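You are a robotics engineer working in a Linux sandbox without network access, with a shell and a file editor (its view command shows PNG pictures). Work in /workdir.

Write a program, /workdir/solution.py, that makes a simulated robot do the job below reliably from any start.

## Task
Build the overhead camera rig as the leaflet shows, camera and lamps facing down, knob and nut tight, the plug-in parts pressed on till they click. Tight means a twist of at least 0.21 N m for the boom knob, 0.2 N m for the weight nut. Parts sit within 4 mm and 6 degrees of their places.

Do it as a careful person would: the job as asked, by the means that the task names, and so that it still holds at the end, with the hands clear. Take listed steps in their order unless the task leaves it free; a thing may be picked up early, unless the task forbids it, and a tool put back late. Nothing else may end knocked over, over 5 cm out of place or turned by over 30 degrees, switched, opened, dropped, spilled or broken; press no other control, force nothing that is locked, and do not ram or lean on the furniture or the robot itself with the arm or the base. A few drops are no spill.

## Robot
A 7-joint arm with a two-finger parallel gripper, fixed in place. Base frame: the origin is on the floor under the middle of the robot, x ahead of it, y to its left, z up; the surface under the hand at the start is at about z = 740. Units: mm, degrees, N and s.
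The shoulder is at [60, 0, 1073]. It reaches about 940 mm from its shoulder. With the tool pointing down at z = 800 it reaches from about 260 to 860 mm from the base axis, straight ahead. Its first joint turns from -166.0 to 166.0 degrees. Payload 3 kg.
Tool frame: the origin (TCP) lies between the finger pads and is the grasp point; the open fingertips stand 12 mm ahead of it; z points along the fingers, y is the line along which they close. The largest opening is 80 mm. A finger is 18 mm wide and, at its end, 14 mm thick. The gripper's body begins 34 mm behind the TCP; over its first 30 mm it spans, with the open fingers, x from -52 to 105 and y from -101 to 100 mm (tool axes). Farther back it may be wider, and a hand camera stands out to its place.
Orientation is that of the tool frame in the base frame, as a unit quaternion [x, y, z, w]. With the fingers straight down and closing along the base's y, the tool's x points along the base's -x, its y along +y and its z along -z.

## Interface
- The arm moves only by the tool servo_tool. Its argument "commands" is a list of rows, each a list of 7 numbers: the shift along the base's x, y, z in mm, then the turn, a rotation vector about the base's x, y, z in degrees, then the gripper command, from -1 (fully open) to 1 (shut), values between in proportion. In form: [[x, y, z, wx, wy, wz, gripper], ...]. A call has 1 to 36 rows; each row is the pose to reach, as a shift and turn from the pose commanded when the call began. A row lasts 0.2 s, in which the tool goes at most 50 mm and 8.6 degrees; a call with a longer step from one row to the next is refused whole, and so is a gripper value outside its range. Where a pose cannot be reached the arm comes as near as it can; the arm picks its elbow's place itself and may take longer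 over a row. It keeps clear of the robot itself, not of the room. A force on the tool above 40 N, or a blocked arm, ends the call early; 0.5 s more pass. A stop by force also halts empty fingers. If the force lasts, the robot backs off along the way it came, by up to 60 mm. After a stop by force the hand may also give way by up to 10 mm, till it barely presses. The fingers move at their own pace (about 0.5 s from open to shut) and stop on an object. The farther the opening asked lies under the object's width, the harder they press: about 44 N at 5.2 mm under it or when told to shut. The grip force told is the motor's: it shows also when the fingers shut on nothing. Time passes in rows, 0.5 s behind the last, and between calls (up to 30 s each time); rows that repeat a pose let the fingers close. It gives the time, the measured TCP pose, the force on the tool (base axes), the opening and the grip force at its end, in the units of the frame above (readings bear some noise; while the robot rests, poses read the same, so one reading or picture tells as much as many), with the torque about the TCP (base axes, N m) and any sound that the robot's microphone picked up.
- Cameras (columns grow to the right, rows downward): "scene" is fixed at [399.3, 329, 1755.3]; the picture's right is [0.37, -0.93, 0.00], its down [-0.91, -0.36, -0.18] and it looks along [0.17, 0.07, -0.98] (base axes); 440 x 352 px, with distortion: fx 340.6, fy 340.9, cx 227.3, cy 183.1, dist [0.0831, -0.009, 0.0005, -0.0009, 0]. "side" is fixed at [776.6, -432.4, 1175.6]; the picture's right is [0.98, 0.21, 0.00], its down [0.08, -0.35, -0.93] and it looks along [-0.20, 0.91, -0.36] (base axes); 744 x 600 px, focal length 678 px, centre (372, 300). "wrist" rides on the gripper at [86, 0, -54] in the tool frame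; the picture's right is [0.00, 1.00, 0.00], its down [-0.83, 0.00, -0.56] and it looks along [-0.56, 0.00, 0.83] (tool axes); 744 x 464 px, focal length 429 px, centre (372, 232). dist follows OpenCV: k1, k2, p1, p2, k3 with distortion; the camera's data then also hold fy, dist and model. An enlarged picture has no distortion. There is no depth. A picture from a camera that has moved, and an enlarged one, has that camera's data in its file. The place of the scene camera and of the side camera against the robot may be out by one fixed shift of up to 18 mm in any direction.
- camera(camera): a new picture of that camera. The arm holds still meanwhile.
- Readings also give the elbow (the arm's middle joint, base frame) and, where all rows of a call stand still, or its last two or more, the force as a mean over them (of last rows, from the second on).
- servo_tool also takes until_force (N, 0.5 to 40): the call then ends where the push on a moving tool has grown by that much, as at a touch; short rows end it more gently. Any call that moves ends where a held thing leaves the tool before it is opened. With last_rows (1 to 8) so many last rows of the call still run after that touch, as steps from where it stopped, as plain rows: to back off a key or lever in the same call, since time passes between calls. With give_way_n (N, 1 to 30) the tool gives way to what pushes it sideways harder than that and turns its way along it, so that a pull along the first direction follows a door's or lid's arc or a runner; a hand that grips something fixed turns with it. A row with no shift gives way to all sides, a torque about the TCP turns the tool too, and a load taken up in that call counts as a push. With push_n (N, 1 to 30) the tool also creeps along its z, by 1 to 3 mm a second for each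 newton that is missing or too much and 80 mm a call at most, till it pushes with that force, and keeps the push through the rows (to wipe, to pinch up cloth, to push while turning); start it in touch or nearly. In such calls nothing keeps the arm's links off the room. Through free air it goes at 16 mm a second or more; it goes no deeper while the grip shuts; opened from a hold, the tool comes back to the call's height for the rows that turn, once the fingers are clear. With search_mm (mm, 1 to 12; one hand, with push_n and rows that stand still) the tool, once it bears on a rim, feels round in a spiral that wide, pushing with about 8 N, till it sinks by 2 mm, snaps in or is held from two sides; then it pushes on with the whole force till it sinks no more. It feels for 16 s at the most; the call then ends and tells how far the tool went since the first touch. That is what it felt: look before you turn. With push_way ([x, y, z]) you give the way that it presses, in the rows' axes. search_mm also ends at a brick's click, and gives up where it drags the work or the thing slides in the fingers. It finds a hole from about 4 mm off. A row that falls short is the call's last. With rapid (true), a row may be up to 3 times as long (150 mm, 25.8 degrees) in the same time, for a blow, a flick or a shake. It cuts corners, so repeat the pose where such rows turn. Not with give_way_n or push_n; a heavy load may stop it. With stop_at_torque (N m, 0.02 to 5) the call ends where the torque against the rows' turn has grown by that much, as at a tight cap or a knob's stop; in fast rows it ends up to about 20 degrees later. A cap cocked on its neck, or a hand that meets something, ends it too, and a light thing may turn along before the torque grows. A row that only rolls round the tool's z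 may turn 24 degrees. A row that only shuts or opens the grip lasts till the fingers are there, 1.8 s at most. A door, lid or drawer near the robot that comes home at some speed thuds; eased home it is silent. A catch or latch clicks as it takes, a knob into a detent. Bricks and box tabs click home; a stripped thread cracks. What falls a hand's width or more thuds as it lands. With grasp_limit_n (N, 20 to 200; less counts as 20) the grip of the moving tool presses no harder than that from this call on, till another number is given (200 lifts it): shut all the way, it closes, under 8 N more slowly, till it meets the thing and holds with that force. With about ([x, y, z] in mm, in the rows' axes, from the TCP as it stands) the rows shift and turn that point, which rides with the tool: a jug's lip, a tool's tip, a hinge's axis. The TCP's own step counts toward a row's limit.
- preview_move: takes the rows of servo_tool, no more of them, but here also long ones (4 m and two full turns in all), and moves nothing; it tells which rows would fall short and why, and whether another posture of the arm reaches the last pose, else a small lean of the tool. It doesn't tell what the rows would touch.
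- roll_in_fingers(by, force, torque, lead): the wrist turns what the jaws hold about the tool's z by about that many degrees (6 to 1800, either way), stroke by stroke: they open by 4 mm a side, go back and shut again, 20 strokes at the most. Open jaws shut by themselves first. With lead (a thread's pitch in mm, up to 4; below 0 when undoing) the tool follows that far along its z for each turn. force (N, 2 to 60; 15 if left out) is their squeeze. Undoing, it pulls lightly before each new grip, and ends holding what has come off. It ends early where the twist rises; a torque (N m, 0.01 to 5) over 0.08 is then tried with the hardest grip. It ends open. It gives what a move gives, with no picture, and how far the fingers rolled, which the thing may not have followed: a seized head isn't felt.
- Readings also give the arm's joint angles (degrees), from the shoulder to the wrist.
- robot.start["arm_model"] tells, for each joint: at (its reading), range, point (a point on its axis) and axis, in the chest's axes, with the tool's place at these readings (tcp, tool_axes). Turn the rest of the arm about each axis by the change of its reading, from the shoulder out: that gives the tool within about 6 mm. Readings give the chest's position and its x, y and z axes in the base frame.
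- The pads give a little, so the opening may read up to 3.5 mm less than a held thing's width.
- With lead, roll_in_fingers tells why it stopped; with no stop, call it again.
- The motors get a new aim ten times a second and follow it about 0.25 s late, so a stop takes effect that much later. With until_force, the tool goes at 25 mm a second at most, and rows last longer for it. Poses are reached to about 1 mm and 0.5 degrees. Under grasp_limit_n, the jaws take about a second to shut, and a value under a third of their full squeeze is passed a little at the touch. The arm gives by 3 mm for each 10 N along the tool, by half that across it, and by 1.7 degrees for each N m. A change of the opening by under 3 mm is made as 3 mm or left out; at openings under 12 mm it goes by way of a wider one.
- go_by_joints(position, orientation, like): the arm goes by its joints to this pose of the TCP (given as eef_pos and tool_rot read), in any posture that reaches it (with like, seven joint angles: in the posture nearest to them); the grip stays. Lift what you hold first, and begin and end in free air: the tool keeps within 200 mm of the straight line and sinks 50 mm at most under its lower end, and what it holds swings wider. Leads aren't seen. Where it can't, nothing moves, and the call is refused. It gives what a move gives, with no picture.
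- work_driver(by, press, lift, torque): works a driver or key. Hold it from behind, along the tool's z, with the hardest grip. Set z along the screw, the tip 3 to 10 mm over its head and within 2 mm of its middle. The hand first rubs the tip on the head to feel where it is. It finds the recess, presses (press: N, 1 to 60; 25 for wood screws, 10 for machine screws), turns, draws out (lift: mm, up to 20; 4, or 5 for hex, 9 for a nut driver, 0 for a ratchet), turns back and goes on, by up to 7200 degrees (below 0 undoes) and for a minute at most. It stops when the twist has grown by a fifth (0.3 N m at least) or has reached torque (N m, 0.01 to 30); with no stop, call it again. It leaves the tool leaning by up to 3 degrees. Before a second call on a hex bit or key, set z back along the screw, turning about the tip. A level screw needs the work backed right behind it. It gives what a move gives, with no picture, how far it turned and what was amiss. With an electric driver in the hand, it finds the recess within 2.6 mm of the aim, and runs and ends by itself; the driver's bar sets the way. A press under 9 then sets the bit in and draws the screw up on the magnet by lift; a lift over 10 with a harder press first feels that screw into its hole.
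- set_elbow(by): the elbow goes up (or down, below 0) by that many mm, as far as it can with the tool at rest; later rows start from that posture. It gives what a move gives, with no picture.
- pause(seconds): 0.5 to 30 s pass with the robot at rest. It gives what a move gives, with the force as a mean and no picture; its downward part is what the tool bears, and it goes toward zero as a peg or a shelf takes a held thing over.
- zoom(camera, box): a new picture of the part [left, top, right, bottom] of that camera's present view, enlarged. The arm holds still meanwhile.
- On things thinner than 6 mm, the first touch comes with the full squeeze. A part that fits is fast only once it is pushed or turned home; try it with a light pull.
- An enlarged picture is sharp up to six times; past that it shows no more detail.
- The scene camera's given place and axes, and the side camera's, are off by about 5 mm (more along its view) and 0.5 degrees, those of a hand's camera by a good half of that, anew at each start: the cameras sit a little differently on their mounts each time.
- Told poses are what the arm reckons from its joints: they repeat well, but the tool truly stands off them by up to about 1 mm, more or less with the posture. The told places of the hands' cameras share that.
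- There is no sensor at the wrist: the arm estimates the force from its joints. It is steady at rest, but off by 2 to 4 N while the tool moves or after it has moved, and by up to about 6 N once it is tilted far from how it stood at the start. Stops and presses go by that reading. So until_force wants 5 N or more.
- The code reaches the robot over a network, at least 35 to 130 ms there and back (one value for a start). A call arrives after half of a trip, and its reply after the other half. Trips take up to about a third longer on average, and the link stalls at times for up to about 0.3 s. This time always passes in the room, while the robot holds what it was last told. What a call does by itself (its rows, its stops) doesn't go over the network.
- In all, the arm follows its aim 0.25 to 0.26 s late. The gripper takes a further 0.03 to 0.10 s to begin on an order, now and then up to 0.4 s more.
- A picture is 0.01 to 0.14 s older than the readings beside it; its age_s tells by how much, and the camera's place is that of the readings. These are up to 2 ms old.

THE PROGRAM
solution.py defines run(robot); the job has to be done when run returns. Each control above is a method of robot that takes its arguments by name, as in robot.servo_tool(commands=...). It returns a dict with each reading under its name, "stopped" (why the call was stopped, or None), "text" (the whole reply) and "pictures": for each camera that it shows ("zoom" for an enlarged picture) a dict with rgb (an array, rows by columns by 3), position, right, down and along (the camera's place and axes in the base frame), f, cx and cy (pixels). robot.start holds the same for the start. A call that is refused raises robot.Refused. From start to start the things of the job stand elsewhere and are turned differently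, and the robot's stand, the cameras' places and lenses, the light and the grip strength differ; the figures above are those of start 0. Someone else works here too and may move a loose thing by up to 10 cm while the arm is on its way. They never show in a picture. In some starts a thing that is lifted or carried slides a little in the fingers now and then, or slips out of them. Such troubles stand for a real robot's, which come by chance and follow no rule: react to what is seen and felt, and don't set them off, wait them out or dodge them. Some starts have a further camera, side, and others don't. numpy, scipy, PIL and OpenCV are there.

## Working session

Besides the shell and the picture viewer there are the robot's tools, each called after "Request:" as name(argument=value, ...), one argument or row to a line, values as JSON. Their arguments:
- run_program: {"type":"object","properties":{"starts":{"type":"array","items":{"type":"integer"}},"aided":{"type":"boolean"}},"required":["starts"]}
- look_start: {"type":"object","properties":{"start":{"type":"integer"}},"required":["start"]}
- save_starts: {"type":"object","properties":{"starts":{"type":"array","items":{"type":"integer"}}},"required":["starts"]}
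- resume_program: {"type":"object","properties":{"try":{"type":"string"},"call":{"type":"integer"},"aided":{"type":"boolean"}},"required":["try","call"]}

Start 0 reads:
time: 0.0
eef_pos: [230.3, 323.6, 1024.2]
tool_rot: [-0.001, 1.0, 0.001, 0.0]
contact_force: [0.0, 0.0, 0.0]
ft_torque: [0.0, 0.0, 0.0]
opening: 79.9
finger_force: 0.0
joint angles: [61.2, -29.2, 1.0, 155.0, 0.6, 54.1, 61.7]
elbow: [18.9, -71.1, 1388.8]
chest position: [0.1, -0.0, 1073.1]
chest axes: [[1.0, 0.0, 0.0], [0.0, 1.0, 0.0], [0.0, 0.0, 1.0]]
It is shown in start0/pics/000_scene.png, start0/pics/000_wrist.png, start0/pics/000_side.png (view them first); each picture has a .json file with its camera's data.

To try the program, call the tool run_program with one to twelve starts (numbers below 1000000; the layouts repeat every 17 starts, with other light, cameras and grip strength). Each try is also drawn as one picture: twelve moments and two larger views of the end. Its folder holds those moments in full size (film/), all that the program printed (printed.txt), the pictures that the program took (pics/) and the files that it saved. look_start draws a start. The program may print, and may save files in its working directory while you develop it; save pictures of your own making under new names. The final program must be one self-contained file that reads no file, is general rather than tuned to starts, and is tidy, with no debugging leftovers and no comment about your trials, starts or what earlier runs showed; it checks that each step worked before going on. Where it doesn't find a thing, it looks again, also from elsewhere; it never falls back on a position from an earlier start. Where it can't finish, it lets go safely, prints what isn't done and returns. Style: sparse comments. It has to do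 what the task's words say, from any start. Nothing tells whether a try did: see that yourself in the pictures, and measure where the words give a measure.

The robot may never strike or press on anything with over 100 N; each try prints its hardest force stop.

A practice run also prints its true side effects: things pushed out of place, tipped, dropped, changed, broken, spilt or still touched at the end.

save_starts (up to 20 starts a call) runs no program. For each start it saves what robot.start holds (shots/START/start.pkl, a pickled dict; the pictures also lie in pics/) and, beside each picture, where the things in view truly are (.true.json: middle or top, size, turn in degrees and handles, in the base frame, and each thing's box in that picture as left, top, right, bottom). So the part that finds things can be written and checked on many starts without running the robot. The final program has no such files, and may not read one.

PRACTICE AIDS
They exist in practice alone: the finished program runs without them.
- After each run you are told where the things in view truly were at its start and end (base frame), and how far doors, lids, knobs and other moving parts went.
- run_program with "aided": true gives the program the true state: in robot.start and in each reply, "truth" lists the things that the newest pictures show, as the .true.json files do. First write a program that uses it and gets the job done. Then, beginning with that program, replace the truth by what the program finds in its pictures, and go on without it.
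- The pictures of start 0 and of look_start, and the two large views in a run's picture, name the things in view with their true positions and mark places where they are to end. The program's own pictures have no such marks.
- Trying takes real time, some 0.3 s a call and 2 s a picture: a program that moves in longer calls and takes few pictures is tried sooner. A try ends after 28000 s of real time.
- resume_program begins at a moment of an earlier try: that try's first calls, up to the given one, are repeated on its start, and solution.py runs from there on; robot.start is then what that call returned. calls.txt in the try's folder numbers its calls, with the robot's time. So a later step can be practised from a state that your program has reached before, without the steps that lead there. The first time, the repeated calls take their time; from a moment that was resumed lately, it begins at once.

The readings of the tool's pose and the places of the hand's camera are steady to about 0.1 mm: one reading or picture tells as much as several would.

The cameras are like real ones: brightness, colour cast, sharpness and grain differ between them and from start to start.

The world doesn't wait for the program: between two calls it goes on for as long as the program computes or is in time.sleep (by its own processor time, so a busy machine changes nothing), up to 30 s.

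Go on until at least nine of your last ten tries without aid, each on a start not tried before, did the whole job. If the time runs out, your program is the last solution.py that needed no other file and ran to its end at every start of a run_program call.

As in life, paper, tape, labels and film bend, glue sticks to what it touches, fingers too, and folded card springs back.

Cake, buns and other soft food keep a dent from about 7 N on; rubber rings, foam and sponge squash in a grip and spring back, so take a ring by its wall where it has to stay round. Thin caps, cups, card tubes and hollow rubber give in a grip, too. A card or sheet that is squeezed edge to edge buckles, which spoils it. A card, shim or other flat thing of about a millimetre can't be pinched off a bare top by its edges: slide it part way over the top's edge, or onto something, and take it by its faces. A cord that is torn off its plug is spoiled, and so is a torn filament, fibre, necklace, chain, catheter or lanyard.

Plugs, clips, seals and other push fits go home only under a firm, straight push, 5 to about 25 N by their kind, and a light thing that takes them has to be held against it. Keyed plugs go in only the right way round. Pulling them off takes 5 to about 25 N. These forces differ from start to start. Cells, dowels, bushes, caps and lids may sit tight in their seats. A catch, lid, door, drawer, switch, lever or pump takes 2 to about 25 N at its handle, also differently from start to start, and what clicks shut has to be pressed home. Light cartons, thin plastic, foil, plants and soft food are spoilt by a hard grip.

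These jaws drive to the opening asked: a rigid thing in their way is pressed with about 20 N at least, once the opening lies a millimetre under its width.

```bash
cd /workdir; ls -laR . | head -50; cat start0/pics/*.json; nproc; free -g; python3 -V; pip list 2>/dev/null
```

```text
.:
total 16
drwxr-xr-x  4 agent agent 4096 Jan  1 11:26 .
drwxr-xr-x 22 root  root  4096 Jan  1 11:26 ..
drwxr-xr-x  2 agent agent 4096 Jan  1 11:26 pics
drwxr-xr-x  3 agent agent 4096 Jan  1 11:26 start0

./pics:
total 8
drwxr-xr-x 2 agent agent 4096 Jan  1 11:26 .
drwxr-xr-x 4 agent agent 4096 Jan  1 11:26 ..

./start0:
total 12
drwxr-xr-x 3 agent agent 4096 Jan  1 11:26 .
drwxr-xr-x 4 agent agent 4096 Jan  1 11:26 ..
drwxr-xr-x 2 agent agent 4096 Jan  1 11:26 pics

./start0/pics:
total 1536
drwxr-xr-x 2 agent agent   4096 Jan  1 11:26 .
drwxr-xr-x 3 agent agent   4096 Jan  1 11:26 ..
-rw-r--r-- 1 agent agent    274 Jan  1  1970 000_scene.json
-rw-r--r-- 1 agent agent 265636 Jan  1  1970 000_scene.png
-rw-r--r-- 1 agent agent    196 Jan  1  1970 000_side.json
-rw-r--r-- 1 agent agent 798424 Jan  1  1970 000_side.png
-rw-r--r-- 1 agent agent    193 Jan  1  1970 000_wrist.json
-rw-r--r-- 1 agent agent 486960 Jan  1  1970 000_wrist.png
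{"position": [399.3, 329.0, 1755.3], "right": [0.3705, -0.9288, 0.0], "down": [-0.9135, -0.3644, -0.1811], "along": [0.1682, 0.0671, -0.9835], "f": 340.6, "cx": 227.3, "cy": 183.1, "fy": 340.9, "dist": [0.0831, -0.009, 0.0005, -0.0009, 0], "model": "radial", "age_s": 0.102}{"position": [776.6, -432.4, 1175.6], "right": [0.9768, 0.2143, 0.0], "down": [0.0773, -0.3522, -0.9327], "along": [-0.1999, 0.9111, -0.3606], "f": 678.2, "cx": 372.0, "cy": 300.0, "age_s": 0.096}{"position": [143.5, 323.6, 1078.5], "right": [-0.0009, 1.0, 0.002], "down": [0.8269, -0.0004, 0.5623], "along": [0.5623, 0.0022, -0.8269], "f": 428.7, "cx": 372.0, "cy": 232.0, "age_s": 0.043}2
               total        used        free      shared  buff/cache   available
Mem:               3           0           3           0           0           3
Swap:              0           0           0
Python 3.13.15
```

View /workdir/start0/pics/000_scene.png

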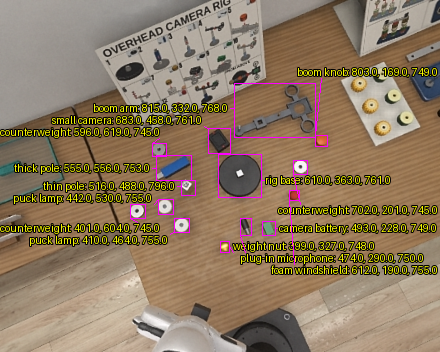

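View /workdir/start0/pics/000_wrist.png

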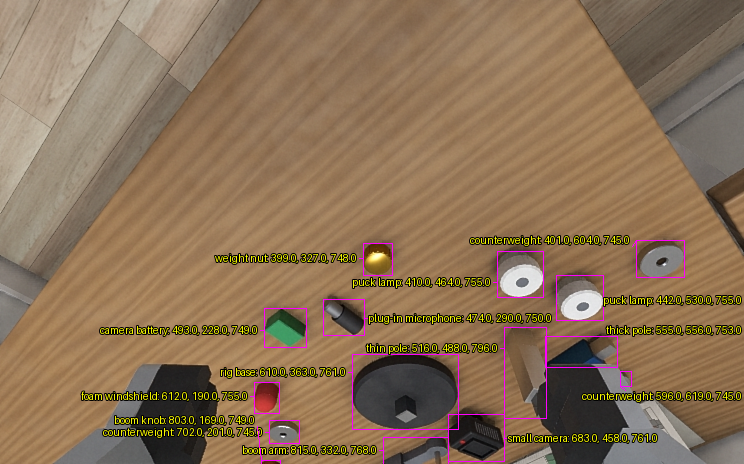

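View /workdir/start0/pics/000_side.png

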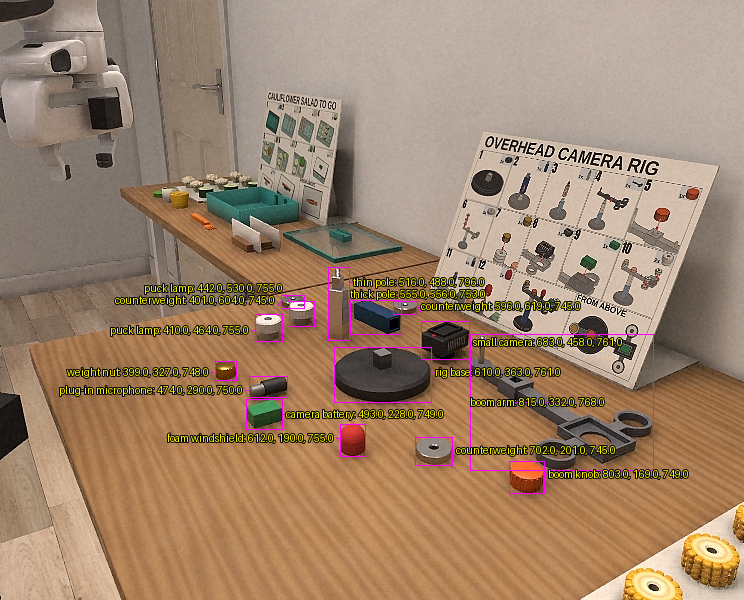

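Request:
save_starts(
  starts=[0,1,2,3,4,5,6,7,8,9,10,11,12,13,14,15,16],
)

```text
shots/0: start.pkl, pics/000_scene.true.json, pics/000_wrist.true.json, pics/000_side.true.json
shots/1: start.pkl, pics/000_scene.true.json, pics/000_wrist.true.json, pics/000_side.true.json
shots/2: start.pkl, pics/000_scene.true.json, pics/000_wrist.true.json, pics/000_side.true.json
shots/3: start.pkl, pics/000_scene.true.json, pics/000_wrist.true.json, pics/000_side.true.json
shots/4: start.pkl, pics/000_scene.true.json, pics/000_wrist.true.json, pics/000_side.true.json
shots/5: start.pkl, pics/000_scene.true.json, pics/000_wrist.true.json, pics/000_side.true.json
shots/6: start.pkl, pics/000_scene.true.json, pics/000_wrist.true.json, pics/000_side.true.json
shots/7: start.pkl, pics/000_scene.true.json, pics/000_wrist.true.json, pics/000_side.true.json
shots/8: start.pkl, pics/000_scene.true.json, pics/000_wrist.true.json, pics/000_side.true.json
shots/9: start.pkl, pics/000_scene.true.json, pics/000_wrist.true.json, pics/000_side.true.json
shots/10: start.pkl, pics/000_scene.true.json, pics/000_wrist.true.json, pics/000_side.true.json
shots/11: start.pkl, pics/000_scene.true.json, pics/000_wrist.true.json, pics/000_side.true.json
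shots/12: start.pkl, pics/000_scene.true.json, pics/000_wrist.true.json, pics/000_side.true.json
shots/13: start.pkl, pics/000_scene.true.json, pics/000_wrist.true.json, pics/000_side.true.json
shots/14: start.pkl, pics/000_scene.true.json, pics/000_wrist.true.json, pics/000_side.true.json
shots/15: start.pkl, pics/000_scene.true.json, pics/000_wrist.true.json, pics/000_side.true.json
shots/16: start.pkl, pics/000_scene.true.json, pics/000_wrist.true.json, pics/000_side.true.json
```

```bash
cd /workdir; ls -R shots | head -40; cat shots/0/pics/*scene.true.json; python3 -c "
import numpy, scipy, cv2, PIL; print(numpy.__version__, scipy.__version__, cv2.__version__, PIL.__version__)
import pkgutil; print([m.name for m in pkgutil.iter_modules() if 'site-packages' in str(m.module_finder)])"; which gcc g++ cc
```

```text
shots:
0
1
10
11
12
13
14
15
16
2
3
4
5
6
7
8
9

shots/0:
pics
start.pkl

shots/0/pics:
000_scene.json
000_scene.png
000_scene.true.json
000_side.json
000_side.png
000_side.true.json
000_wrist.json
000_wrist.png
000_wrist.true.json

shots/1:
pics
start.pkl

shots/1/pics:
000_scene.json
{"time_s": 0.0, "things": [{"name": "rig base", "centre": [610.0, 363.0, 761.0], "size": [130.0, 130.0, 42.0], "yaw": -45.0, "tilt": 0, "foot_top_z": [740.0, 782.0], "box": [218, 154, 261, 197]}, {"name": "boom arm", "centre": [815.0, 332.0, 768.0], "size": [254.0, 167.0, 56.0], "yaw": -47.0, "tilt": 0, "foot_top_z": [740.0, 796.0], "box": [234, 83, 315, 137]}, {"name": "counterweight", "centre": [401.0, 604.0, 745.0], "size": [40.0, 38.0, 10.0], "yaw": -43.0, "tilt": 0, "foot_top_z": [740.0, 750.0], "box": [130, 204, 145, 218]}, {"name": "counterweight", "centre": [596.0, 619.0, 745.0], "size": [40.0, 38.0, 10.0], "yaw": -94.0, "tilt": 0, "foot_top_z": [740.0, 750.0], "box":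 [152, 143, 166, 156]}, {"name": "counterweight", "centre": [702.0, 201.0, 745.0], "size": [40.0, 38.0, 10.0], "yaw": -93.0, "tilt": 0, "foot_top_z": [740.0, 750.0], "box": [293, 160, 307, 174]}, {"name": "small camera", "centre": [683.0, 458.0, 761.0], "size": [59.0, 43.0, 43.0], "yaw": 56.0, "tilt": 0, "foot_top_z": [740.0, 783.0], "box": [208, 128, 230, 153]}, {"name": "puck lamp", "centre": [410.0, 464.0, 755.0], "size": [40.0, 40.0, 30.0], "yaw": -26.0, "tilt": 0, "foot_top_z": [740.0, 770.0], "box": [174, 218, 189, 232]}, {"name": "puck lamp", "centre": [442.0, 530.0, 755.0], "size": [40.0, 40.0, 30.0], "yaw": -100.0, "tilt": 0, "foot_top_z": [740.0, 770.0], "box": [158, 199, 173, 214]}, {"name": "thick pole", "centre": [555.0, 556.0, 753.0], "size": [27.0, 27.0, 105.0], "yaw": 142.0, "tilt": 90, "foot_top_z": [740.0, 767.0], "box": [156, 155, 191, 180]}, {"name": "thin pole", "centre": [516.0, 488.0, 796.0], "size": [23.0, 23.0, 113.0], "yaw": -12.0, "tilt": 0, "foot_top_z": [740.0, 853.0], "box": [181, 180, 195, 195]}, {"name": "boom knob", "centre": [803.0, 169.0, 749.0], "size": [33.0, 33.0, 18.0], "yaw": 68.0, "tilt": 0, "foot_top_z": [740.0, 758.0], "box": [315, 135, 327, 146]}, {"name": "weight nut", "centre": [399.0, 327.0, 748.0], "size": [27.0, 27.0, 17.0], "yaw": -81.0, "tilt": 0, "foot_top_z": [740.0, 757.0], "box": [220, 241, 229, 252]}, {"name": "camera battery", "centre": [493.0, 228.0, 749.0], "size": [36.0, 24.0, 19.0], "yaw": -137.0, "tilt": 0, "foot_top_z": [740.0, 759.0], "box": [262, 221, 275, 235]}, {"name": "plug-in microphone", "centre": [474.0, 290.0, 750.0], "size": [20.0, 20.0, 48.0], "yaw": -137.0, "tilt": 90, "foot_top_z": [740.0, 760.0], "box": [240, 218, 251, 235]}, {"name": "foam windshield", "centre": [612.0, 190.0, 755.0], "size":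 [28.0, 28.0, 30.0], "yaw": -76.0, "tilt": 0, "foot_top_z": [740.0, 770.0], "box": [289, 190, 299, 200]}]}2.3.5 1.16.1 4.12.0 12.3.0
['OpenGL', 'PIL', 'absl', 'etils', 'fsspec', 'glfw', 'importlib_resources', 'mujoco', 'numpy', 'scipy', 'typing_extensions', 'zipp']which: no gcc in (/usr/local/sbin:/usr/local/bin:/usr/sbin:/usr/bin:/sbin:/bin)
which: no g++ in (/usr/local/sbin:/usr/local/bin:/usr/sbin:/usr/bin:/sbin:/bin)
which: no cc in (/usr/local/sbin:/usr/local/bin:/usr/sbin:/usr/bin:/sbin:/bin)
```

```bash
cd /workdir; python3 -c "
import json,pickle
for s in range(17):
    t=json.load(open(f'shots/{s}/pics/000_scene.true.json'))
    d=pickle.load(open(f'shots/{s}/start.pkl','rb'))
    print('==',s,d['eef_pos'],d['tool_rot'],list(d['pictures']))
    for th in t['things']: print('  ',th['name'],th['centre'],th['size'],th['yaw'],th['tilt'],{k:v for k,v in th.items() if k not in ('name','centre','size','yaw','tilt','box','foot_top_z')})
"
```

```text
== 0 [230.3, 323.6, 1024.2] [-0.001, 1.0, 0.001, 0.0] ['scene', 'wrist', 'side']
   rig base [610.0, 363.0, 761.0] [130.0, 130.0, 42.0] -45.0 0 {}
   boom arm [815.0, 332.0, 768.0] [254.0, 167.0, 56.0] -47.0 0 {}
   counterweight [401.0, 604.0, 745.0] [40.0, 38.0, 10.0] -43.0 0 {}
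   counterweight [596.0, 619.0, 745.0] [40.0, 38.0, 10.0] -94.0 0 {}
   counterweight [702.0, 201.0, 745.0] [40.0, 38.0, 10.0] -93.0 0 {}
   small camera [683.0, 458.0, 761.0] [59.0, 43.0, 43.0] 56.0 0 {}
   puck lamp [410.0, 464.0, 755.0] [40.0, 40.0, 30.0] -26.0 0 {}
   puck lamp [442.0, 530.0, 755.0] [40.0, 40.0, 30.0] -100.0 0 {}
   thick pole [555.0, 556.0, 753.0] [27.0, 27.0, 105.0] 142.0 90 {}
   thin pole [516.0, 488.0, 796.0] [23.0, 23.0, 113.0] -12.0 0 {}
   boom knob [803.0, 169.0, 749.0] [33.0, 33.0, 18.0] 68.0 0 {}
   weight nut [399.0, 327.0, 748.0] [27.0, 27.0, 17.0] -81.0 0 {}
   camera battery [493.0, 228.0, 749.0] [36.0, 24.0, 19.0] -137.0 0 {}
   plug-in microphone [474.0, 290.0, 750.0] [20.0, 20.0, 48.0] -137.0 90 {}
   foam windshield [612.0, 190.0, 755.0] [28.0, 28.0, 30.0] -76.0 0 {}
== 1 [392.9, 47.8, 1075.4] [-0.002, 1.0, -0.001, 0.002] ['scene', 'wrist', 'side']
   rig base [646.0, 520.0, 761.0] [130.0, 130.0, 42.0] 152.0 0 {}
   boom arm [822.0, 324.0, 768.0] [254.0, 167.0, 56.0] -44.0 0 {}
   counterweight [432.0, 587.0, 745.0] [40.0, 38.0, 10.0] -31.0 0 {}
   counterweight [448.0, 473.0, 745.0] [40.0, 38.0, 10.0] -50.0 0 {}
   counterweight [374.0, 450.0, 745.0] [40.0, 38.0, 10.0] -141.0 0 {}
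   small camera [502.0, 247.0, 761.0] [59.0, 43.0, 43.0] -83.0 0 {}
   puck lamp [382.0, 543.0, 755.0] [40.0, 40.0, 30.0] -32.0 0 {}
   puck lamp [582.0, 647.0, 755.0] [40.0, 40.0, 30.0] 13.0 0 {}
   thick pole [348.0, 351.0, 753.0] [27.0, 27.0, 105.0] -34.0 90 {}
   thin pole [499.0, 565.0, 796.0] [23.0, 23.0, 113.0] -51.0 0 {}
   boom knob [762.0, 174.0, 749.0] [33.0, 33.0, 18.0] 107.0 0 {}
   weight nut [687.0, 184.0, 748.0] [27.0, 27.0, 17.0] -127.0 0 {}
   camera battery [535.0, 333.0, 749.0] [36.0, 24.0, 19.0] 133.0 0 {}
   plug-in microphone [659.0, 63.0, 750.0] [20.0, 20.0, 48.0] -88.0 90 {}
   foam windshield [797.0, 131.0, 755.0] [28.0, 28.0, 30.0] -125.0 0 {}
== 2 [349.3, -300.7, 1056.8] [-0.001, 1.0, 0.001, 0.0] ['scene', 'wrist', 'side']
   rig base [638.0, -125.0, 761.0] [130.0, 130.0, 42.0] -90.0 0 {}
   boom arm [758.0, -252.0, 768.0] [254.0, 167.0, 56.0] -90.0 0 {}
   counterweight [622.0, -336.0, 745.0] [40.0, 38.0, 10.0] 76.0 0 {}
   counterweight [702.0, -3.0, 745.0] [40.0, 38.0, 10.0] 15.0 0 {}
   counterweight [783.0, 28.0, 745.0] [40.0, 38.0, 10.0] -11.0 0 {}
   small camera [410.0, -385.0, 761.0] [59.0, 43.0, 43.0] -18.0 0 {}
   puck lamp [605.0, -11.0, 755.0] [40.0, 40.0, 30.0] 35.0 0 {}
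   puck lamp [537.0, 163.0, 755.0] [40.0, 40.0, 30.0] 64.0 0 {}
   thick pole [532.0, -73.0, 753.0] [27.0, 27.0, 105.0] 83.0 90 {}
   thin pole [868.0, 106.0, 796.0] [23.0, 23.0, 113.0] -92.0 0 {}
   boom knob [677.0, 110.0, 749.0] [33.0, 33.0, 18.0] -116.0 0 {}
   weight nut [545.0, 57.0, 748.0] [27.0, 27.0, 17.0] 34.0 0 {}
   camera battery [804.0, -81.0, 749.0] [36.0, 24.0, 19.0] 124.0 0 {}
   plug-in microphone [561.0, -270.0, 750.0] [20.0, 20.0, 48.0] 14.0 90 {}
   foam windshield [514.0, -409.0, 755.0] [28.0, 28.0, 30.0] 153.0 0 {}
== 3 [403.1, 5.5, 1046.9] [-0.002, 1.0, -0.001, 0.0] ['scene', 'wrist', 'side']
   rig base [626.0, -246.0, 761.0] [130.0, 130.0, 42.0] -91.0 0 {}
   boom arm [769.0, -400.0, 768.0] [254.0, 167.0, 56.0] -95.0 0 {}
   counterweight [603.0, -93.0, 745.0] [40.0, 38.0, 10.0] 91.0 0 {}
   counterweight [735.0, -71.0, 745.0] [40.0, 38.0, 10.0] 127.0 0 {}
   counterweight [571.0, 20.0, 745.0] [40.0, 38.0, 10.0] -162.0 0 {}
   small camera [519.0, -104.0, 761.0] [59.0, 43.0, 43.0] -7.0 0 {}
   puck lamp [622.0, 99.0, 755.0] [40.0, 40.0, 30.0] 118.0 0 {}
   puck lamp [691.0, 49.0, 755.0] [40.0, 40.0, 30.0] 97.0 0 {}
   thick pole [760.0, -161.0, 753.0] [27.0, 27.0, 105.0] 177.0 90 {}
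   thin pole [804.0, 0.0, 796.0] [23.0, 23.0, 113.0] -124.0 0 {}
   boom knob [513.0, -483.0, 749.0] [33.0, 33.0, 18.0] 175.0 0 {}
   weight nut [590.0, -37.0, 748.0] [27.0, 27.0, 17.0] -160.0 0 {}
   camera battery [585.0, -389.0, 749.0] [36.0, 24.0, 19.0] 13.0 0 {}
   plug-in microphone [453.0, -289.0, 750.0] [20.0, 20.0, 48.0] -168.0 90 {}
   foam windshield [605.0, -532.0, 755.0] [28.0, 28.0, 30.0] 61.0 0 {}
== 4 [383.5, 297.0, 1005.1] [0.0, 1.0, 0.0, 0.0] ['scene', 'wrist', 'side']
   rig base [626.0, -128.0, 761.0] [130.0, 130.0, 42.0] -91.0 0 {}
   boom arm [766.0, -260.0, 768.0] [254.0, 167.0, 56.0] -91.0 0 {}
   counterweight [462.0, -72.0, 745.0] [40.0, 38.0, 10.0] 123.0 0 {}
   counterweight [454.0, 23.0, 745.0] [40.0, 38.0, 10.0] -17.0 0 {}
   counterweight [610.0, 7.0, 745.0] [40.0, 38.0, 10.0] -135.0 0 {}
   small camera [670.0, -476.0, 761.0] [59.0, 43.0, 43.0] 96.0 0 {}
   puck lamp [536.0, 62.0, 755.0] [40.0, 40.0, 30.0] -100.0 0 {}
   puck lamp [699.0, 125.0, 755.0] [40.0, 40.0, 30.0] -5.0 0 {}
   thick pole [415.0, 126.0, 753.0] [27.0, 27.0, 105.0] -44.0 90 {}
   thin pole [619.0, 130.0, 796.0] [23.0, 23.0, 113.0] -63.0 0 {}
   boom knob [493.0, -142.0, 749.0] [33.0, 33.0, 18.0] 93.0 0 {}
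   weight nut [777.0, -50.0, 748.0] [27.0, 27.0, 17.0] -4.0 0 {}
   camera battery [589.0, -246.0, 749.0] [36.0, 24.0, 19.0] 80.0 0 {}
   plug-in microphone [558.0, -392.0, 750.0] [20.0, 20.0, 48.0] 135.0 90 {}
   foam windshield [834.0, -425.0, 755.0] [28.0, 28.0, 30.0] -26.0 0 {}
== 5 [402.8, -372.7, 1030.8] [0.0, 1.0, 0.0, 0.0] ['scene', 'wrist', 'side']
   rig base [765.0, -23.0, 761.0] [130.0, 130.0, 42.0] -68.0 0 {}
   boom arm [755.0, -262.0, 768.0] [254.0, 167.0, 56.0] -90.0 0 {}
   counterweight [618.0, 19.0, 745.0] [40.0, 38.0, 10.0] -132.0 0 {}
   counterweight [364.0, 44.0, 745.0] [40.0, 38.0, 10.0] 17.0 0 {}
   counterweight [553.0, 98.0, 745.0] [40.0, 38.0, 10.0] 92.0 0 {}
   small camera [584.0, -72.0, 761.0] [59.0, 43.0, 43.0] 129.0 0 {}
   puck lamp [713.0, 179.0, 755.0] [40.0, 40.0, 30.0] -27.0 0 {}
   puck lamp [835.0, 138.0, 755.0] [40.0, 40.0, 30.0] -173.0 0 {}
   thick pole [531.0, 219.0, 753.0] [27.0, 27.0, 105.0] -164.0 90 {}
   thin pole [705.0, 116.0, 796.0] [23.0, 23.0, 113.0] -69.0 0 {}
   boom knob [541.0, -235.0, 749.0] [33.0, 33.0, 18.0] 119.0 0 {}
   weight nut [640.0, 108.0, 748.0] [27.0, 27.0, 17.0] 91.0 0 {}
   camera battery [516.0, -374.0, 749.0] [36.0, 24.0, 19.0] -178.0 0 {}
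   plug-in microphone [460.0, -83.0, 750.0] [20.0, 20.0, 48.0] 51.0 90 {}
   foam windshield [662.0, -491.0, 755.0] [28.0, 28.0, 30.0] -147.0 0 {}
   corn cob round [596.0, -577.0, 759.0] [43.0, 41.0, 22.0] -90.0 0 {}
== 6 [335.6, -425.4, 1059.3] [-0.001, 1.0, 0.0, 0.0] ['scene', 'wrist', 'side']
   rig base [638.0, -175.0, 761.0] [130.0, 130.0, 42.0] -90.0 0 {}
   boom arm [777.0, -326.0, 768.0] [254.0, 167.0, 56.0] -88.0 0 {}
   counterweight [762.0, 13.0, 745.0] [40.0, 38.0, 10.0] -77.0 0 {}
   counterweight [464.0, 142.0, 745.0] [40.0, 38.0, 10.0] -161.0 0 {}
   counterweight [687.0, 68.0, 745.0] [40.0, 38.0, 10.0] -158.0 0 {}
   small camera [656.0, -13.0, 761.0] [59.0, 43.0, 43.0] -43.0 0 {}
   puck lamp [470.0, -17.0, 755.0] [40.0, 40.0, 30.0] -12.0 0 {}
   puck lamp [582.0, 42.0, 755.0] [40.0, 40.0, 30.0] 4.0 0 {}
   thick pole [400.0, -126.0, 753.0] [27.0, 27.0, 105.0] -3.0 90 {}
   thin pole [744.0, 103.0, 796.0] [23.0, 23.0, 113.0] -78.0 0 {}
   boom knob [634.0, -462.0, 749.0] [33.0, 33.0, 18.0] 46.0 0 {}
   weight nut [539.0, -120.0, 748.0] [27.0, 27.0, 17.0] 143.0 0 {}
   camera battery [454.0, -258.0, 749.0] [36.0, 24.0, 19.0] -169.0 0 {}
   plug-in microphone [538.0, -392.0, 750.0] [20.0, 20.0, 48.0] 128.0 90 {}
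   foam windshield [650.0, -552.0, 755.0] [28.0, 28.0, 30.0] 5.0 0 {}
   corn cob round [596.0, -627.0, 759.0] [43.0, 41.0, 22.0] -90.0 0 {}
== 7 [536.6, 24.1, 1014.8] [0.0, 1.0, 0.0, 0.0] ['scene', 'wrist', 'side']
   rig base [588.0, 286.0, 761.0] [130.0, 130.0, 42.0] 51.0 0 {}
   boom arm [810.0, 354.0, 768.0] [254.0, 167.0, 56.0] -47.0 0 {}
   counterweight [418.0, 192.0, 745.0] [40.0, 38.0, 10.0] 39.0 0 {}
   counterweight [483.0, 384.0, 745.0] [40.0, 38.0, 10.0] 114.0 0 {}
   counterweight [671.0, 472.0, 745.0] [40.0, 38.0, 10.0] 4.0 0 {}
   small camera [845.0, 37.0, 761.0] [59.0, 43.0, 43.0] -11.0 0 {}
   puck lamp [417.0, 558.0, 755.0] [40.0, 40.0, 30.0] -48.0 0 {}
   puck lamp [394.0, 490.0, 755.0] [40.0, 40.0, 30.0] -163.0 0 {}
   thick pole [583.0, 539.0, 753.0] [27.0, 27.0, 105.0] -164.0 90 {}
   thin pole [474.0, 587.0, 796.0] [23.0, 23.0, 113.0] -76.0 0 {}
   boom knob [926.0, 167.0, 749.0] [33.0, 33.0, 18.0] 86.0 0 {}
   weight nut [324.0, 358.0, 748.0] [27.0, 27.0, 17.0] -71.0 0 {}
   camera battery [800.0, 162.0, 749.0] [36.0, 24.0, 19.0] -172.0 0 {}
   plug-in microphone [607.0, 111.0, 750.0] [20.0, 20.0, 48.0] -90.0 90 {}
   foam windshield [647.0, 194.0, 755.0] [28.0, 28.0, 30.0] -68.0 0 {}
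== 8 [29.5, -548.6, 987.8] [0.0, 1.0, 0.0, 0.0] ['scene', 'wrist', 'side']
   rig base [292.0, -610.0, 761.0] [130.0, 130.0, 42.0] -135.0 0 {}
   boom arm [296.0, -801.0, 768.0] [254.0, 167.0, 56.0] -134.0 0 {}
   counterweight [414.0, -491.0, 745.0] [40.0, 38.0, 10.0] -156.0 0 {}
   counterweight [503.0, -648.0, 745.0] [40.0, 38.0, 10.0] -9.0 0 {}
   counterweight [250.0, -417.0, 745.0] [40.0, 38.0, 10.0] -41.0 0 {}
   small camera [90.0, -653.0, 761.0] [59.0, 43.0, 43.0] 148.0 0 {}
   puck lamp [531.0, -424.0, 755.0] [40.0, 40.0, 30.0] 161.0 0 {}
   puck lamp [524.0, -556.0, 755.0] [40.0, 40.0, 30.0] 19.0 0 {}
   thick pole [473.0, -703.0, 753.0] [27.0, 27.0, 105.0] -152.0 90 {}
   thin pole [593.0, -470.0, 796.0] [23.0, 23.0, 113.0] -105.0 0 {}
   boom knob [149.0, -715.0, 749.0] [33.0, 33.0, 18.0] -127.0 0 {}
   weight nut [632.0, -576.0, 748.0] [27.0, 27.0, 17.0] -29.0 0 {}
   camera battery [91.0, -780.0, 749.0] [36.0, 24.0, 19.0] -145.0 0 {}
   plug-in microphone [219.0, -687.0, 750.0] [20.0, 20.0, 48.0] -28.0 90 {}
   foam windshield [-9.0, -753.0, 755.0] [28.0, 28.0, 30.0] 117.0 0 {}
   corn cob round [-57.0, -900.0, 759.0] [43.0, 41.0, 22.0] -135.0 0 {}
== 9 [434.8, 219.3, 1058.3] [-0.001, 1.0, 0.0, 0.001] ['scene', 'wrist', 'side']
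   rig base [861.0, -19.0, 761.0] [130.0, 130.0, 42.0] 91.0 0 {}
   boom arm [848.0, -234.0, 768.0] [254.0, 167.0, 56.0] -86.0 0 {}
   counterweight [649.0, 11.0, 745.0] [40.0, 38.0, 10.0] -132.0 0 {}
   counterweight [672.0, -106.0, 745.0] [40.0, 38.0, 10.0] -178.0 0 {}
   counterweight [541.0, 93.0, 745.0] [40.0, 38.0, 10.0] -21.0 0 {}
   small camera [626.0, -204.0, 761.0] [59.0, 43.0, 43.0] -98.0 0 {}
   puck lamp [655.0, 144.0, 755.0] [40.0, 40.0, 30.0] 130.0 0 {}
   puck lamp [521.0, -187.0, 755.0] [40.0, 40.0, 30.0] 13.0 0 {}
   thick pole [747.0, 133.0, 753.0] [27.0, 27.0, 105.0] -93.0 90 {}
   thin pole [810.0, 82.0, 796.0] [23.0, 23.0, 113.0] -100.0 0 {}
   boom knob [626.0, -442.0, 749.0] [33.0, 33.0, 18.0] -34.0 0 {}
   weight nut [871.0, 147.0, 748.0] [27.0, 27.0, 17.0] -90.0 0 {}
   camera battery [558.0, -320.0, 749.0] [36.0, 24.0, 19.0] -78.0 0 {}
   plug-in microphone [738.0, -508.0, 750.0] [20.0, 20.0, 48.0] 92.0 90 {}
   foam windshield [683.0, -305.0, 755.0] [28.0, 28.0, 30.0] 43.0 0 {}
== 10 [328.9, -356.3, 989.1] [0.0, 1.0, 0.0, 0.0] ['scene', 'wrist', 'side']
   rig base [648.0, -225.0, 761.0] [130.0, 130.0, 42.0] -93.0 0 {}
   boom arm [612.0, -396.0, 768.0] [254.0, 167.0, 56.0] 178.0 0 {}
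   counterweight [635.0, 35.0, 745.0] [40.0, 38.0, 10.0] 35.0 0 {}
   counterweight [618.0, -49.0, 745.0] [40.0, 38.0, 10.0] 162.0 0 {}
   counterweight [829.0, -366.0, 745.0] [40.0, 38.0, 10.0] 8.0 0 {}
   small camera [532.0, -101.0, 761.0] [59.0, 43.0, 43.0] -4.0 0 {}
   puck lamp [778.0, 64.0, 755.0] [40.0, 40.0, 30.0] 2.0 0 {}
   puck lamp [790.0, -139.0, 755.0] [40.0, 40.0, 30.0] -42.0 0 {}
   thick pole [719.0, -61.0, 753.0] [27.0, 27.0, 105.0] 171.0 90 {}
   thin pole [833.0, -19.0, 796.0] [23.0, 23.0, 113.0] -67.0 0 {}
   boom knob [700.0, -568.0, 749.0] [33.0, 33.0, 18.0] 141.0 0 {}
   weight nut [540.0, -5.0, 748.0] [27.0, 27.0, 17.0] 138.0 0 {}
   camera battery [517.0, -165.0, 749.0] [36.0, 24.0, 19.0] 37.0 0 {}
   plug-in microphone [775.0, -443.0, 750.0] [20.0, 20.0, 48.0] 45.0 90 {}
   foam windshield [567.0, -522.0, 755.0] [28.0, 28.0, 30.0] -4.0 0 {}
== 11 [383.0, -140.4, 1071.9] [-0.003, 1.0, 0.0, 0.0] ['scene', 'wrist', 'side']
   rig base [608.0, -197.0, 761.0] [130.0, 130.0, 42.0] -87.0 0 {}
   boom arm [758.0, -302.0, 768.0] [254.0, 167.0, 56.0] -90.0 0 {}
   counterweight [477.0, -319.0, 745.0] [40.0, 38.0, 10.0] 139.0 0 {}
   counterweight [556.0, -38.0, 745.0] [40.0, 38.0, 10.0] -2.0 0 {}
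   counterweight [469.0, -147.0, 745.0] [40.0, 38.0, 10.0] -127.0 0 {}
   small camera [697.0, -33.0, 761.0] [59.0, 43.0, 43.0] 178.0 0 {}
   puck lamp [789.0, 31.0, 755.0] [40.0, 40.0, 30.0] -71.0 0 {}
   puck lamp [404.0, -58.0, 755.0] [40.0, 40.0, 30.0] 105.0 0 {}
   thick pole [632.0, 49.0, 753.0] [27.0, 27.0, 105.0] 145.0 90 {}
   thin pole [761.0, 137.0, 796.0] [23.0, 23.0, 113.0] -125.0 0 {}
   boom knob [609.0, -366.0, 749.0] [33.0, 33.0, 18.0] 52.0 0 {}
   weight nut [675.0, 156.0, 748.0] [27.0, 27.0, 17.0] -27.0 0 {}
   camera battery [684.0, -534.0, 749.0] [36.0, 24.0, 19.0] -13.0 0 {}
   plug-in microphone [619.0, -474.0, 750.0] [20.0, 20.0, 48.0] -87.0 90 {}
   foam windshield [568.0, -483.0, 755.0] [28.0, 28.0, 30.0] -95.0 0 {}
== 12 [77.8, 455.9, 1013.4] [0.0, 1.0, 0.0, 0.0] ['scene', 'wrist', 'side']
   rig base [545.0, 402.0, 761.0] [130.0, 130.0, 42.0] -42.0 0 {}
   boom arm [717.0, 449.0, 768.0] [254.0, 167.0, 56.0] -48.0 0 {}
   counterweight [397.0, 354.0, 745.0] [40.0, 38.0, 10.0] 98.0 0 {}
   counterweight [485.0, 235.0, 745.0] [40.0, 38.0, 10.0] 22.0 0 {}
   counterweight [589.0, 249.0, 745.0] [40.0, 38.0, 10.0] 17.0 0 {}
   small camera [726.0, 123.0, 761.0] [59.0, 43.0, 43.0] 164.0 0 {}
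   puck lamp [377.0, 611.0, 755.0] [40.0, 40.0, 30.0] -160.0 0 {}
   puck lamp [433.0, 792.0, 755.0] [40.0, 40.0, 30.0] -70.0 0 {}
   thick pole [522.0, 666.0, 753.0] [27.0, 27.0, 105.0] 46.0 90 {}
   thin pole [369.0, 693.0, 796.0] [23.0, 23.0, 113.0] -35.0 0 {}
   boom knob [614.0, 603.0, 749.0] [33.0, 33.0, 18.0] 98.0 0 {}
   weight nut [650.0, 279.0, 748.0] [27.0, 27.0, 17.0] -79.0 0 {}
   camera battery [498.0, 548.0, 749.0] [36.0, 24.0, 19.0] 134.0 0 {}
   plug-in microphone [396.0, 194.0, 750.0] [20.0, 20.0, 48.0] 13.0 90 {}
   foam windshield [629.0, 202.0, 755.0] [28.0, 28.0, 30.0] 176.0 0 {}
== 13 [388.8, 131.8, 1071.8] [-0.001, 1.0, 0.0, 0.0] ['scene', 'wrist', 'side']
   rig base [638.0, -225.0, 761.0] [130.0, 130.0, 42.0] -90.0 0 {}
   boom arm [758.0, -352.0, 768.0] [254.0, 167.0, 56.0] -90.0 0 {}
   counterweight [757.0, -169.0, 745.0] [40.0, 38.0, 10.0] -93.0 0 {}
   counterweight [819.0, 18.0, 745.0] [40.0, 38.0, 10.0] -26.0 0 {}
   counterweight [451.0, 68.0, 745.0] [40.0, 38.0, 10.0] -113.0 0 {}
   small camera [465.0, -254.0, 761.0] [59.0, 43.0, 43.0] 164.0 0 {}
   puck lamp [690.0, -87.0, 755.0] [40.0, 40.0, 30.0] -112.0 0 {}
   puck lamp [433.0, -174.0, 755.0] [40.0, 40.0, 30.0] -28.0 0 {}
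   thick pole [675.0, 41.0, 753.0] [27.0, 27.0, 105.0] 135.0 90 {}
   thin pole [756.0, 44.0, 796.0] [23.0, 23.0, 113.0] -92.0 0 {}
   boom knob [561.0, -356.0, 749.0] [33.0, 33.0, 18.0] 12.0 0 {}
   weight nut [594.0, -93.0, 748.0] [27.0, 27.0, 17.0] 121.0 0 {}
   camera battery [544.0, -92.0, 749.0] [36.0, 24.0, 19.0] 101.0 0 {}
   plug-in microphone [703.0, -593.0, 750.0] [20.0, 20.0, 48.0] 135.0 90 {}
   foam windshield [491.0, -179.0, 755.0] [28.0, 28.0, 30.0] 172.0 0 {}
== 14 [276.3, -313.9, 1001.1] [0.0, 1.0, 0.0, 0.0] ['scene', 'wrist', 'side']
   rig base [576.0, -210.0, 761.0] [130.0, 130.0, 42.0] -13.0 0 {}
   boom arm [758.0, -302.0, 768.0] [254.0, 167.0, 56.0] -90.0 0 {}
   counterweight [788.0, -110.0, 745.0] [40.0, 38.0, 10.0] 155.0 0 {}
   counterweight [440.0, 68.0, 745.0] [40.0, 38.0, 10.0] 30.0 0 {}
   counterweight [425.0, -68.0, 745.0] [40.0, 38.0, 10.0] 165.0 0 {}
   small camera [538.0, -71.0, 761.0] [59.0, 43.0, 43.0] 13.0 0 {}
   puck lamp [696.0, -111.0, 755.0] [40.0, 40.0, 30.0] 5.0 0 {}
   puck lamp [583.0, 36.0, 755.0] [40.0, 40.0, 30.0] 71.0 0 {}
   thick pole [853.0, 103.0, 753.0] [27.0, 27.0, 105.0] 140.0 90 {}
   thin pole [652.0, 59.0, 796.0] [23.0, 23.0, 113.0] -128.0 0 {}
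   boom knob [638.0, -498.0, 749.0] [33.0, 33.0, 18.0] -38.0 0 {}
   weight nut [826.0, -31.0, 748.0] [27.0, 27.0, 17.0] -7.0 0 {}
   camera battery [478.0, -413.0, 749.0] [36.0, 24.0, 19.0] 47.0 0 {}
   plug-in microphone [559.0, -418.0, 750.0] [20.0, 20.0, 48.0] 163.0 90 {}
   foam windshield [809.0, -467.0, 755.0] [28.0, 28.0, 30.0] 105.0 0 {}
== 15 [456.2, -187.1, 1008.1] [0.0, 1.0, 0.0, 0.0] ['scene', 'wrist', 'side']
   rig base [638.0, -75.0, 761.0] [130.0, 130.0, 42.0] -90.0 0 {}
   boom arm [758.0, -202.0, 768.0] [254.0, 167.0, 56.0] -90.0 0 {}
   counterweight [566.0, 40.0, 745.0] [40.0, 38.0, 10.0] 58.0 0 {}
   counterweight [490.0, 60.0, 745.0] [40.0, 38.0, 10.0] -79.0 0 {}
   counterweight [790.0, 51.0, 745.0] [40.0, 38.0, 10.0] -165.0 0 {}
   small camera [452.0, -163.0, 761.0] [59.0, 43.0, 43.0] -74.0 0 {}
   puck lamp [604.0, 132.0, 755.0] [40.0, 40.0, 30.0] -33.0 0 {}
   puck lamp [738.0, 148.0, 755.0] [40.0, 40.0, 30.0] -34.0 0 {}
   thick pole [702.0, 24.0, 753.0] [27.0, 27.0, 105.0] 131.0 90 {}
   thin pole [687.0, 249.0, 796.0] [23.0, 23.0, 113.0] -92.0 0 {}
   boom knob [690.0, -420.0, 749.0] [33.0, 33.0, 18.0] 9.0 0 {}
   weight nut [533.0, -145.0, 748.0] [27.0, 27.0, 17.0] 105.0 0 {}
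   camera battery [476.0, -31.0, 749.0] [36.0, 24.0, 19.0] 53.0 0 {}
   plug-in microphone [586.0, -257.0, 750.0] [20.0, 20.0, 48.0] -34.0 90 {}
   foam windshield [792.0, -360.0, 755.0] [28.0, 28.0, 30.0] -7.0 0 {}
   corn cob round [596.0, -527.0, 759.0] [43.0, 41.0, 22.0] -90.0 0 {}
== 16 [77.7, 499.5, 1052.0] [0.0, 1.0, 0.0, 0.0] ['scene', 'wrist', 'side']
   rig base [575.0, 398.0, 761.0] [130.0, 130.0, 42.0] -45.0 0 {}
   boom arm [746.0, 410.0, 768.0] [254.0, 167.0, 56.0] -45.0 0 {}
   counterweight [262.0, 340.0, 745.0] [40.0, 38.0, 10.0] 138.0 0 {}
   counterweight [560.0, 530.0, 745.0] [40.0, 38.0, 10.0] -44.0 0 {}
   counterweight [382.0, 476.0, 745.0] [40.0, 38.0, 10.0] -179.0 0 {}
   small camera [515.0, 281.0, 761.0] [59.0, 43.0, 43.0] 43.0 0 {}
   puck lamp [440.0, 668.0, 755.0] [40.0, 40.0, 30.0] 176.0 0 {}
   puck lamp [345.0, 541.0, 755.0] [40.0, 40.0, 30.0] 87.0 0 {}
   thick pole [617.0, 618.0, 753.0] [27.0, 27.0, 105.0] 3.0 90 {}
   thin pole [490.0, 601.0, 796.0] [23.0, 23.0, 113.0] -75.0 0 {}
   boom knob [582.0, 252.0, 749.0] [33.0, 33.0, 18.0] -178.0 0 {}
   weight nut [457.0, 558.0, 748.0] [27.0, 27.0, 17.0] -5.0 0 {}
   camera battery [563.0, 108.0, 749.0] [36.0, 24.0, 19.0] -125.0 0 {}
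   plug-in microphone [648.0, 263.0, 750.0] [20.0, 20.0, 48.0] 152.0 90 {}
   foam windshield [745.0, 126.0, 755.0] [28.0, 28.0, 30.0] -129.0 0 {}
```

```bash
cd /workdir; python3 -c "
import json,pickle
d=pickle.load(open(f'shots/0/start.pkl','rb'))
for k,v in d.items():
    if k!='pictures': print(k,repr(v))
for k,v in d['pictures'].items(): print(k,{a:b for a,b in v.items() if a!='rgb'})
from PIL import Image
import numpy as np
for nm,sz,n in (('scene',(440,352),4),('side',(496,400),4)):
    W=Image.new('RGB',(sz[0]*n,sz[1]*((17+n-1)//n)))
    for s in range(17):
        W.paste(Image.open(f'shots/{s}/pics/000_{nm}.png').resize(sz),(s%n*sz[0],s//n*sz[1]))
    W.save(f'/tmp/all_{nm}.png')
"
```

```text
stopped None
text 'time: 0.0\neef_pos: [230.3, 323.6, 1024.2]\ntool_rot: [-0.001, 1.0, 0.001, 0.0]\ncontact_force: [0.0, 0.0, 0.0]\nft_torque: [0.0, 0.0, 0.0]\nopening: 79.9\nfinger_force: 0.0\njoint angles: [61.2, -29.2, 1.0, 155.0, 0.6, 54.1, 61.7]\nelbow: [18.9, -71.1, 1388.8]\nchest position: [0.1, -0.0, 1073.1]\nchest axes: [[1.0, 0.0, 0.0], [0.0, 1.0, 0.0], [0.0, 0.0, 1.0]]'
time 0.0
eef_pos [230.3, 323.6, 1024.2]
tool_rot [-0.001, 1.0, 0.001, 0.0]
contact_force [0.0, 0.0, 0.0]
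ft_torque [0.0, 0.0, 0.0]
opening 79.9
finger_force 0.0
joint angles [61.2, -29.2, 1.0, 155.0, 0.6, 54.1, 61.7]
elbow [18.9, -71.1, 1388.8]
chest position [0.1, -0.0, 1073.1]
chest axes [[1.0, 0.0, 0.0], [0.0, 1.0, 0.0], [0.0, 0.0, 1.0]]
arm_model {'at': [61.23, -29.19, 1.03, 155.04, 0.64, 54.09, 61.7], 'range': [[-164.0, 164.0], [-99.0, 99.0], [-164.0, 164.0], [6.0, 174.0], [-164.0, 164.0], [-33.0, 179.0], [-209.0, 119.0]], 'point': [[60.0, 0.0, 0.0], [60.0, 0.0, 0.0], [-14.2, -135.1, 275.9], [19.2, -71.3, 316.1], [188.5, 246.0, 158.1], [188.5, 246.0, 158.1], [230.2, 323.6, 51.2]], 'axis': [[0.0, 0.0, 1.0], [-0.8765, 0.4813, 0.0], [-0.2348, -0.4275, 0.873], [-0.884, 0.4674, -0.0088], [0.3835, 0.7141, -0.5856], [-0.8809, 0.4732, 0.0003], [0.0002, 0.001, -1.0]], 'slides': [False, False, False, False, False, False, False], 'tcp': [230.2, 323.7, -48.8], 'tool_axes': [[-1.0, -0.001, -0.0002], [-0.001, 1.0, 0.001], [0.0002, 0.001, -1.0]]}
scene {'position': array([ 399.3,  329. , 1755.3]), 'right': array([ 0.3705, -0.9288,  0.    ]), 'down': array([-0.9135, -0.3644, -0.1811]), 'along': array([ 0.1682,  0.0671, -0.9835]), 'f': 340.6, 'cx': 227.3, 'cy': 183.1, 'fy': 340.9, 'dist': array([ 0.0831, -0.009 ,  0.0005, -0.0009,  0.    ]), 'model': 'radial', 'age_s': 0.102}
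wrist {'position': array([ 143.5,  323.6, 1078.5]), 'right': array([-9.e-04,  1.e+00,  2.e-03]), 'down': array([ 8.269e-01, -4.000e-04,  5.623e-01]), 'along': array([ 0.5623,  0.0022, -0.8269]), 'f': 428.7, 'cx': 372.0, 'cy': 232.0, 'age_s': 0.043}
side {'position': array([ 776.6, -432.4, 1175.6]), 'right': array([0.9768, 0.2143, 0.    ]), 'down': array([ 0.0773, -0.3522, -0.9327]), 'along': array([-0.1999,  0.9111, -0.3606]), 'f': 678.2, 'cx': 372.0, 'cy': 300.0, 'age_s': 0.096}
```

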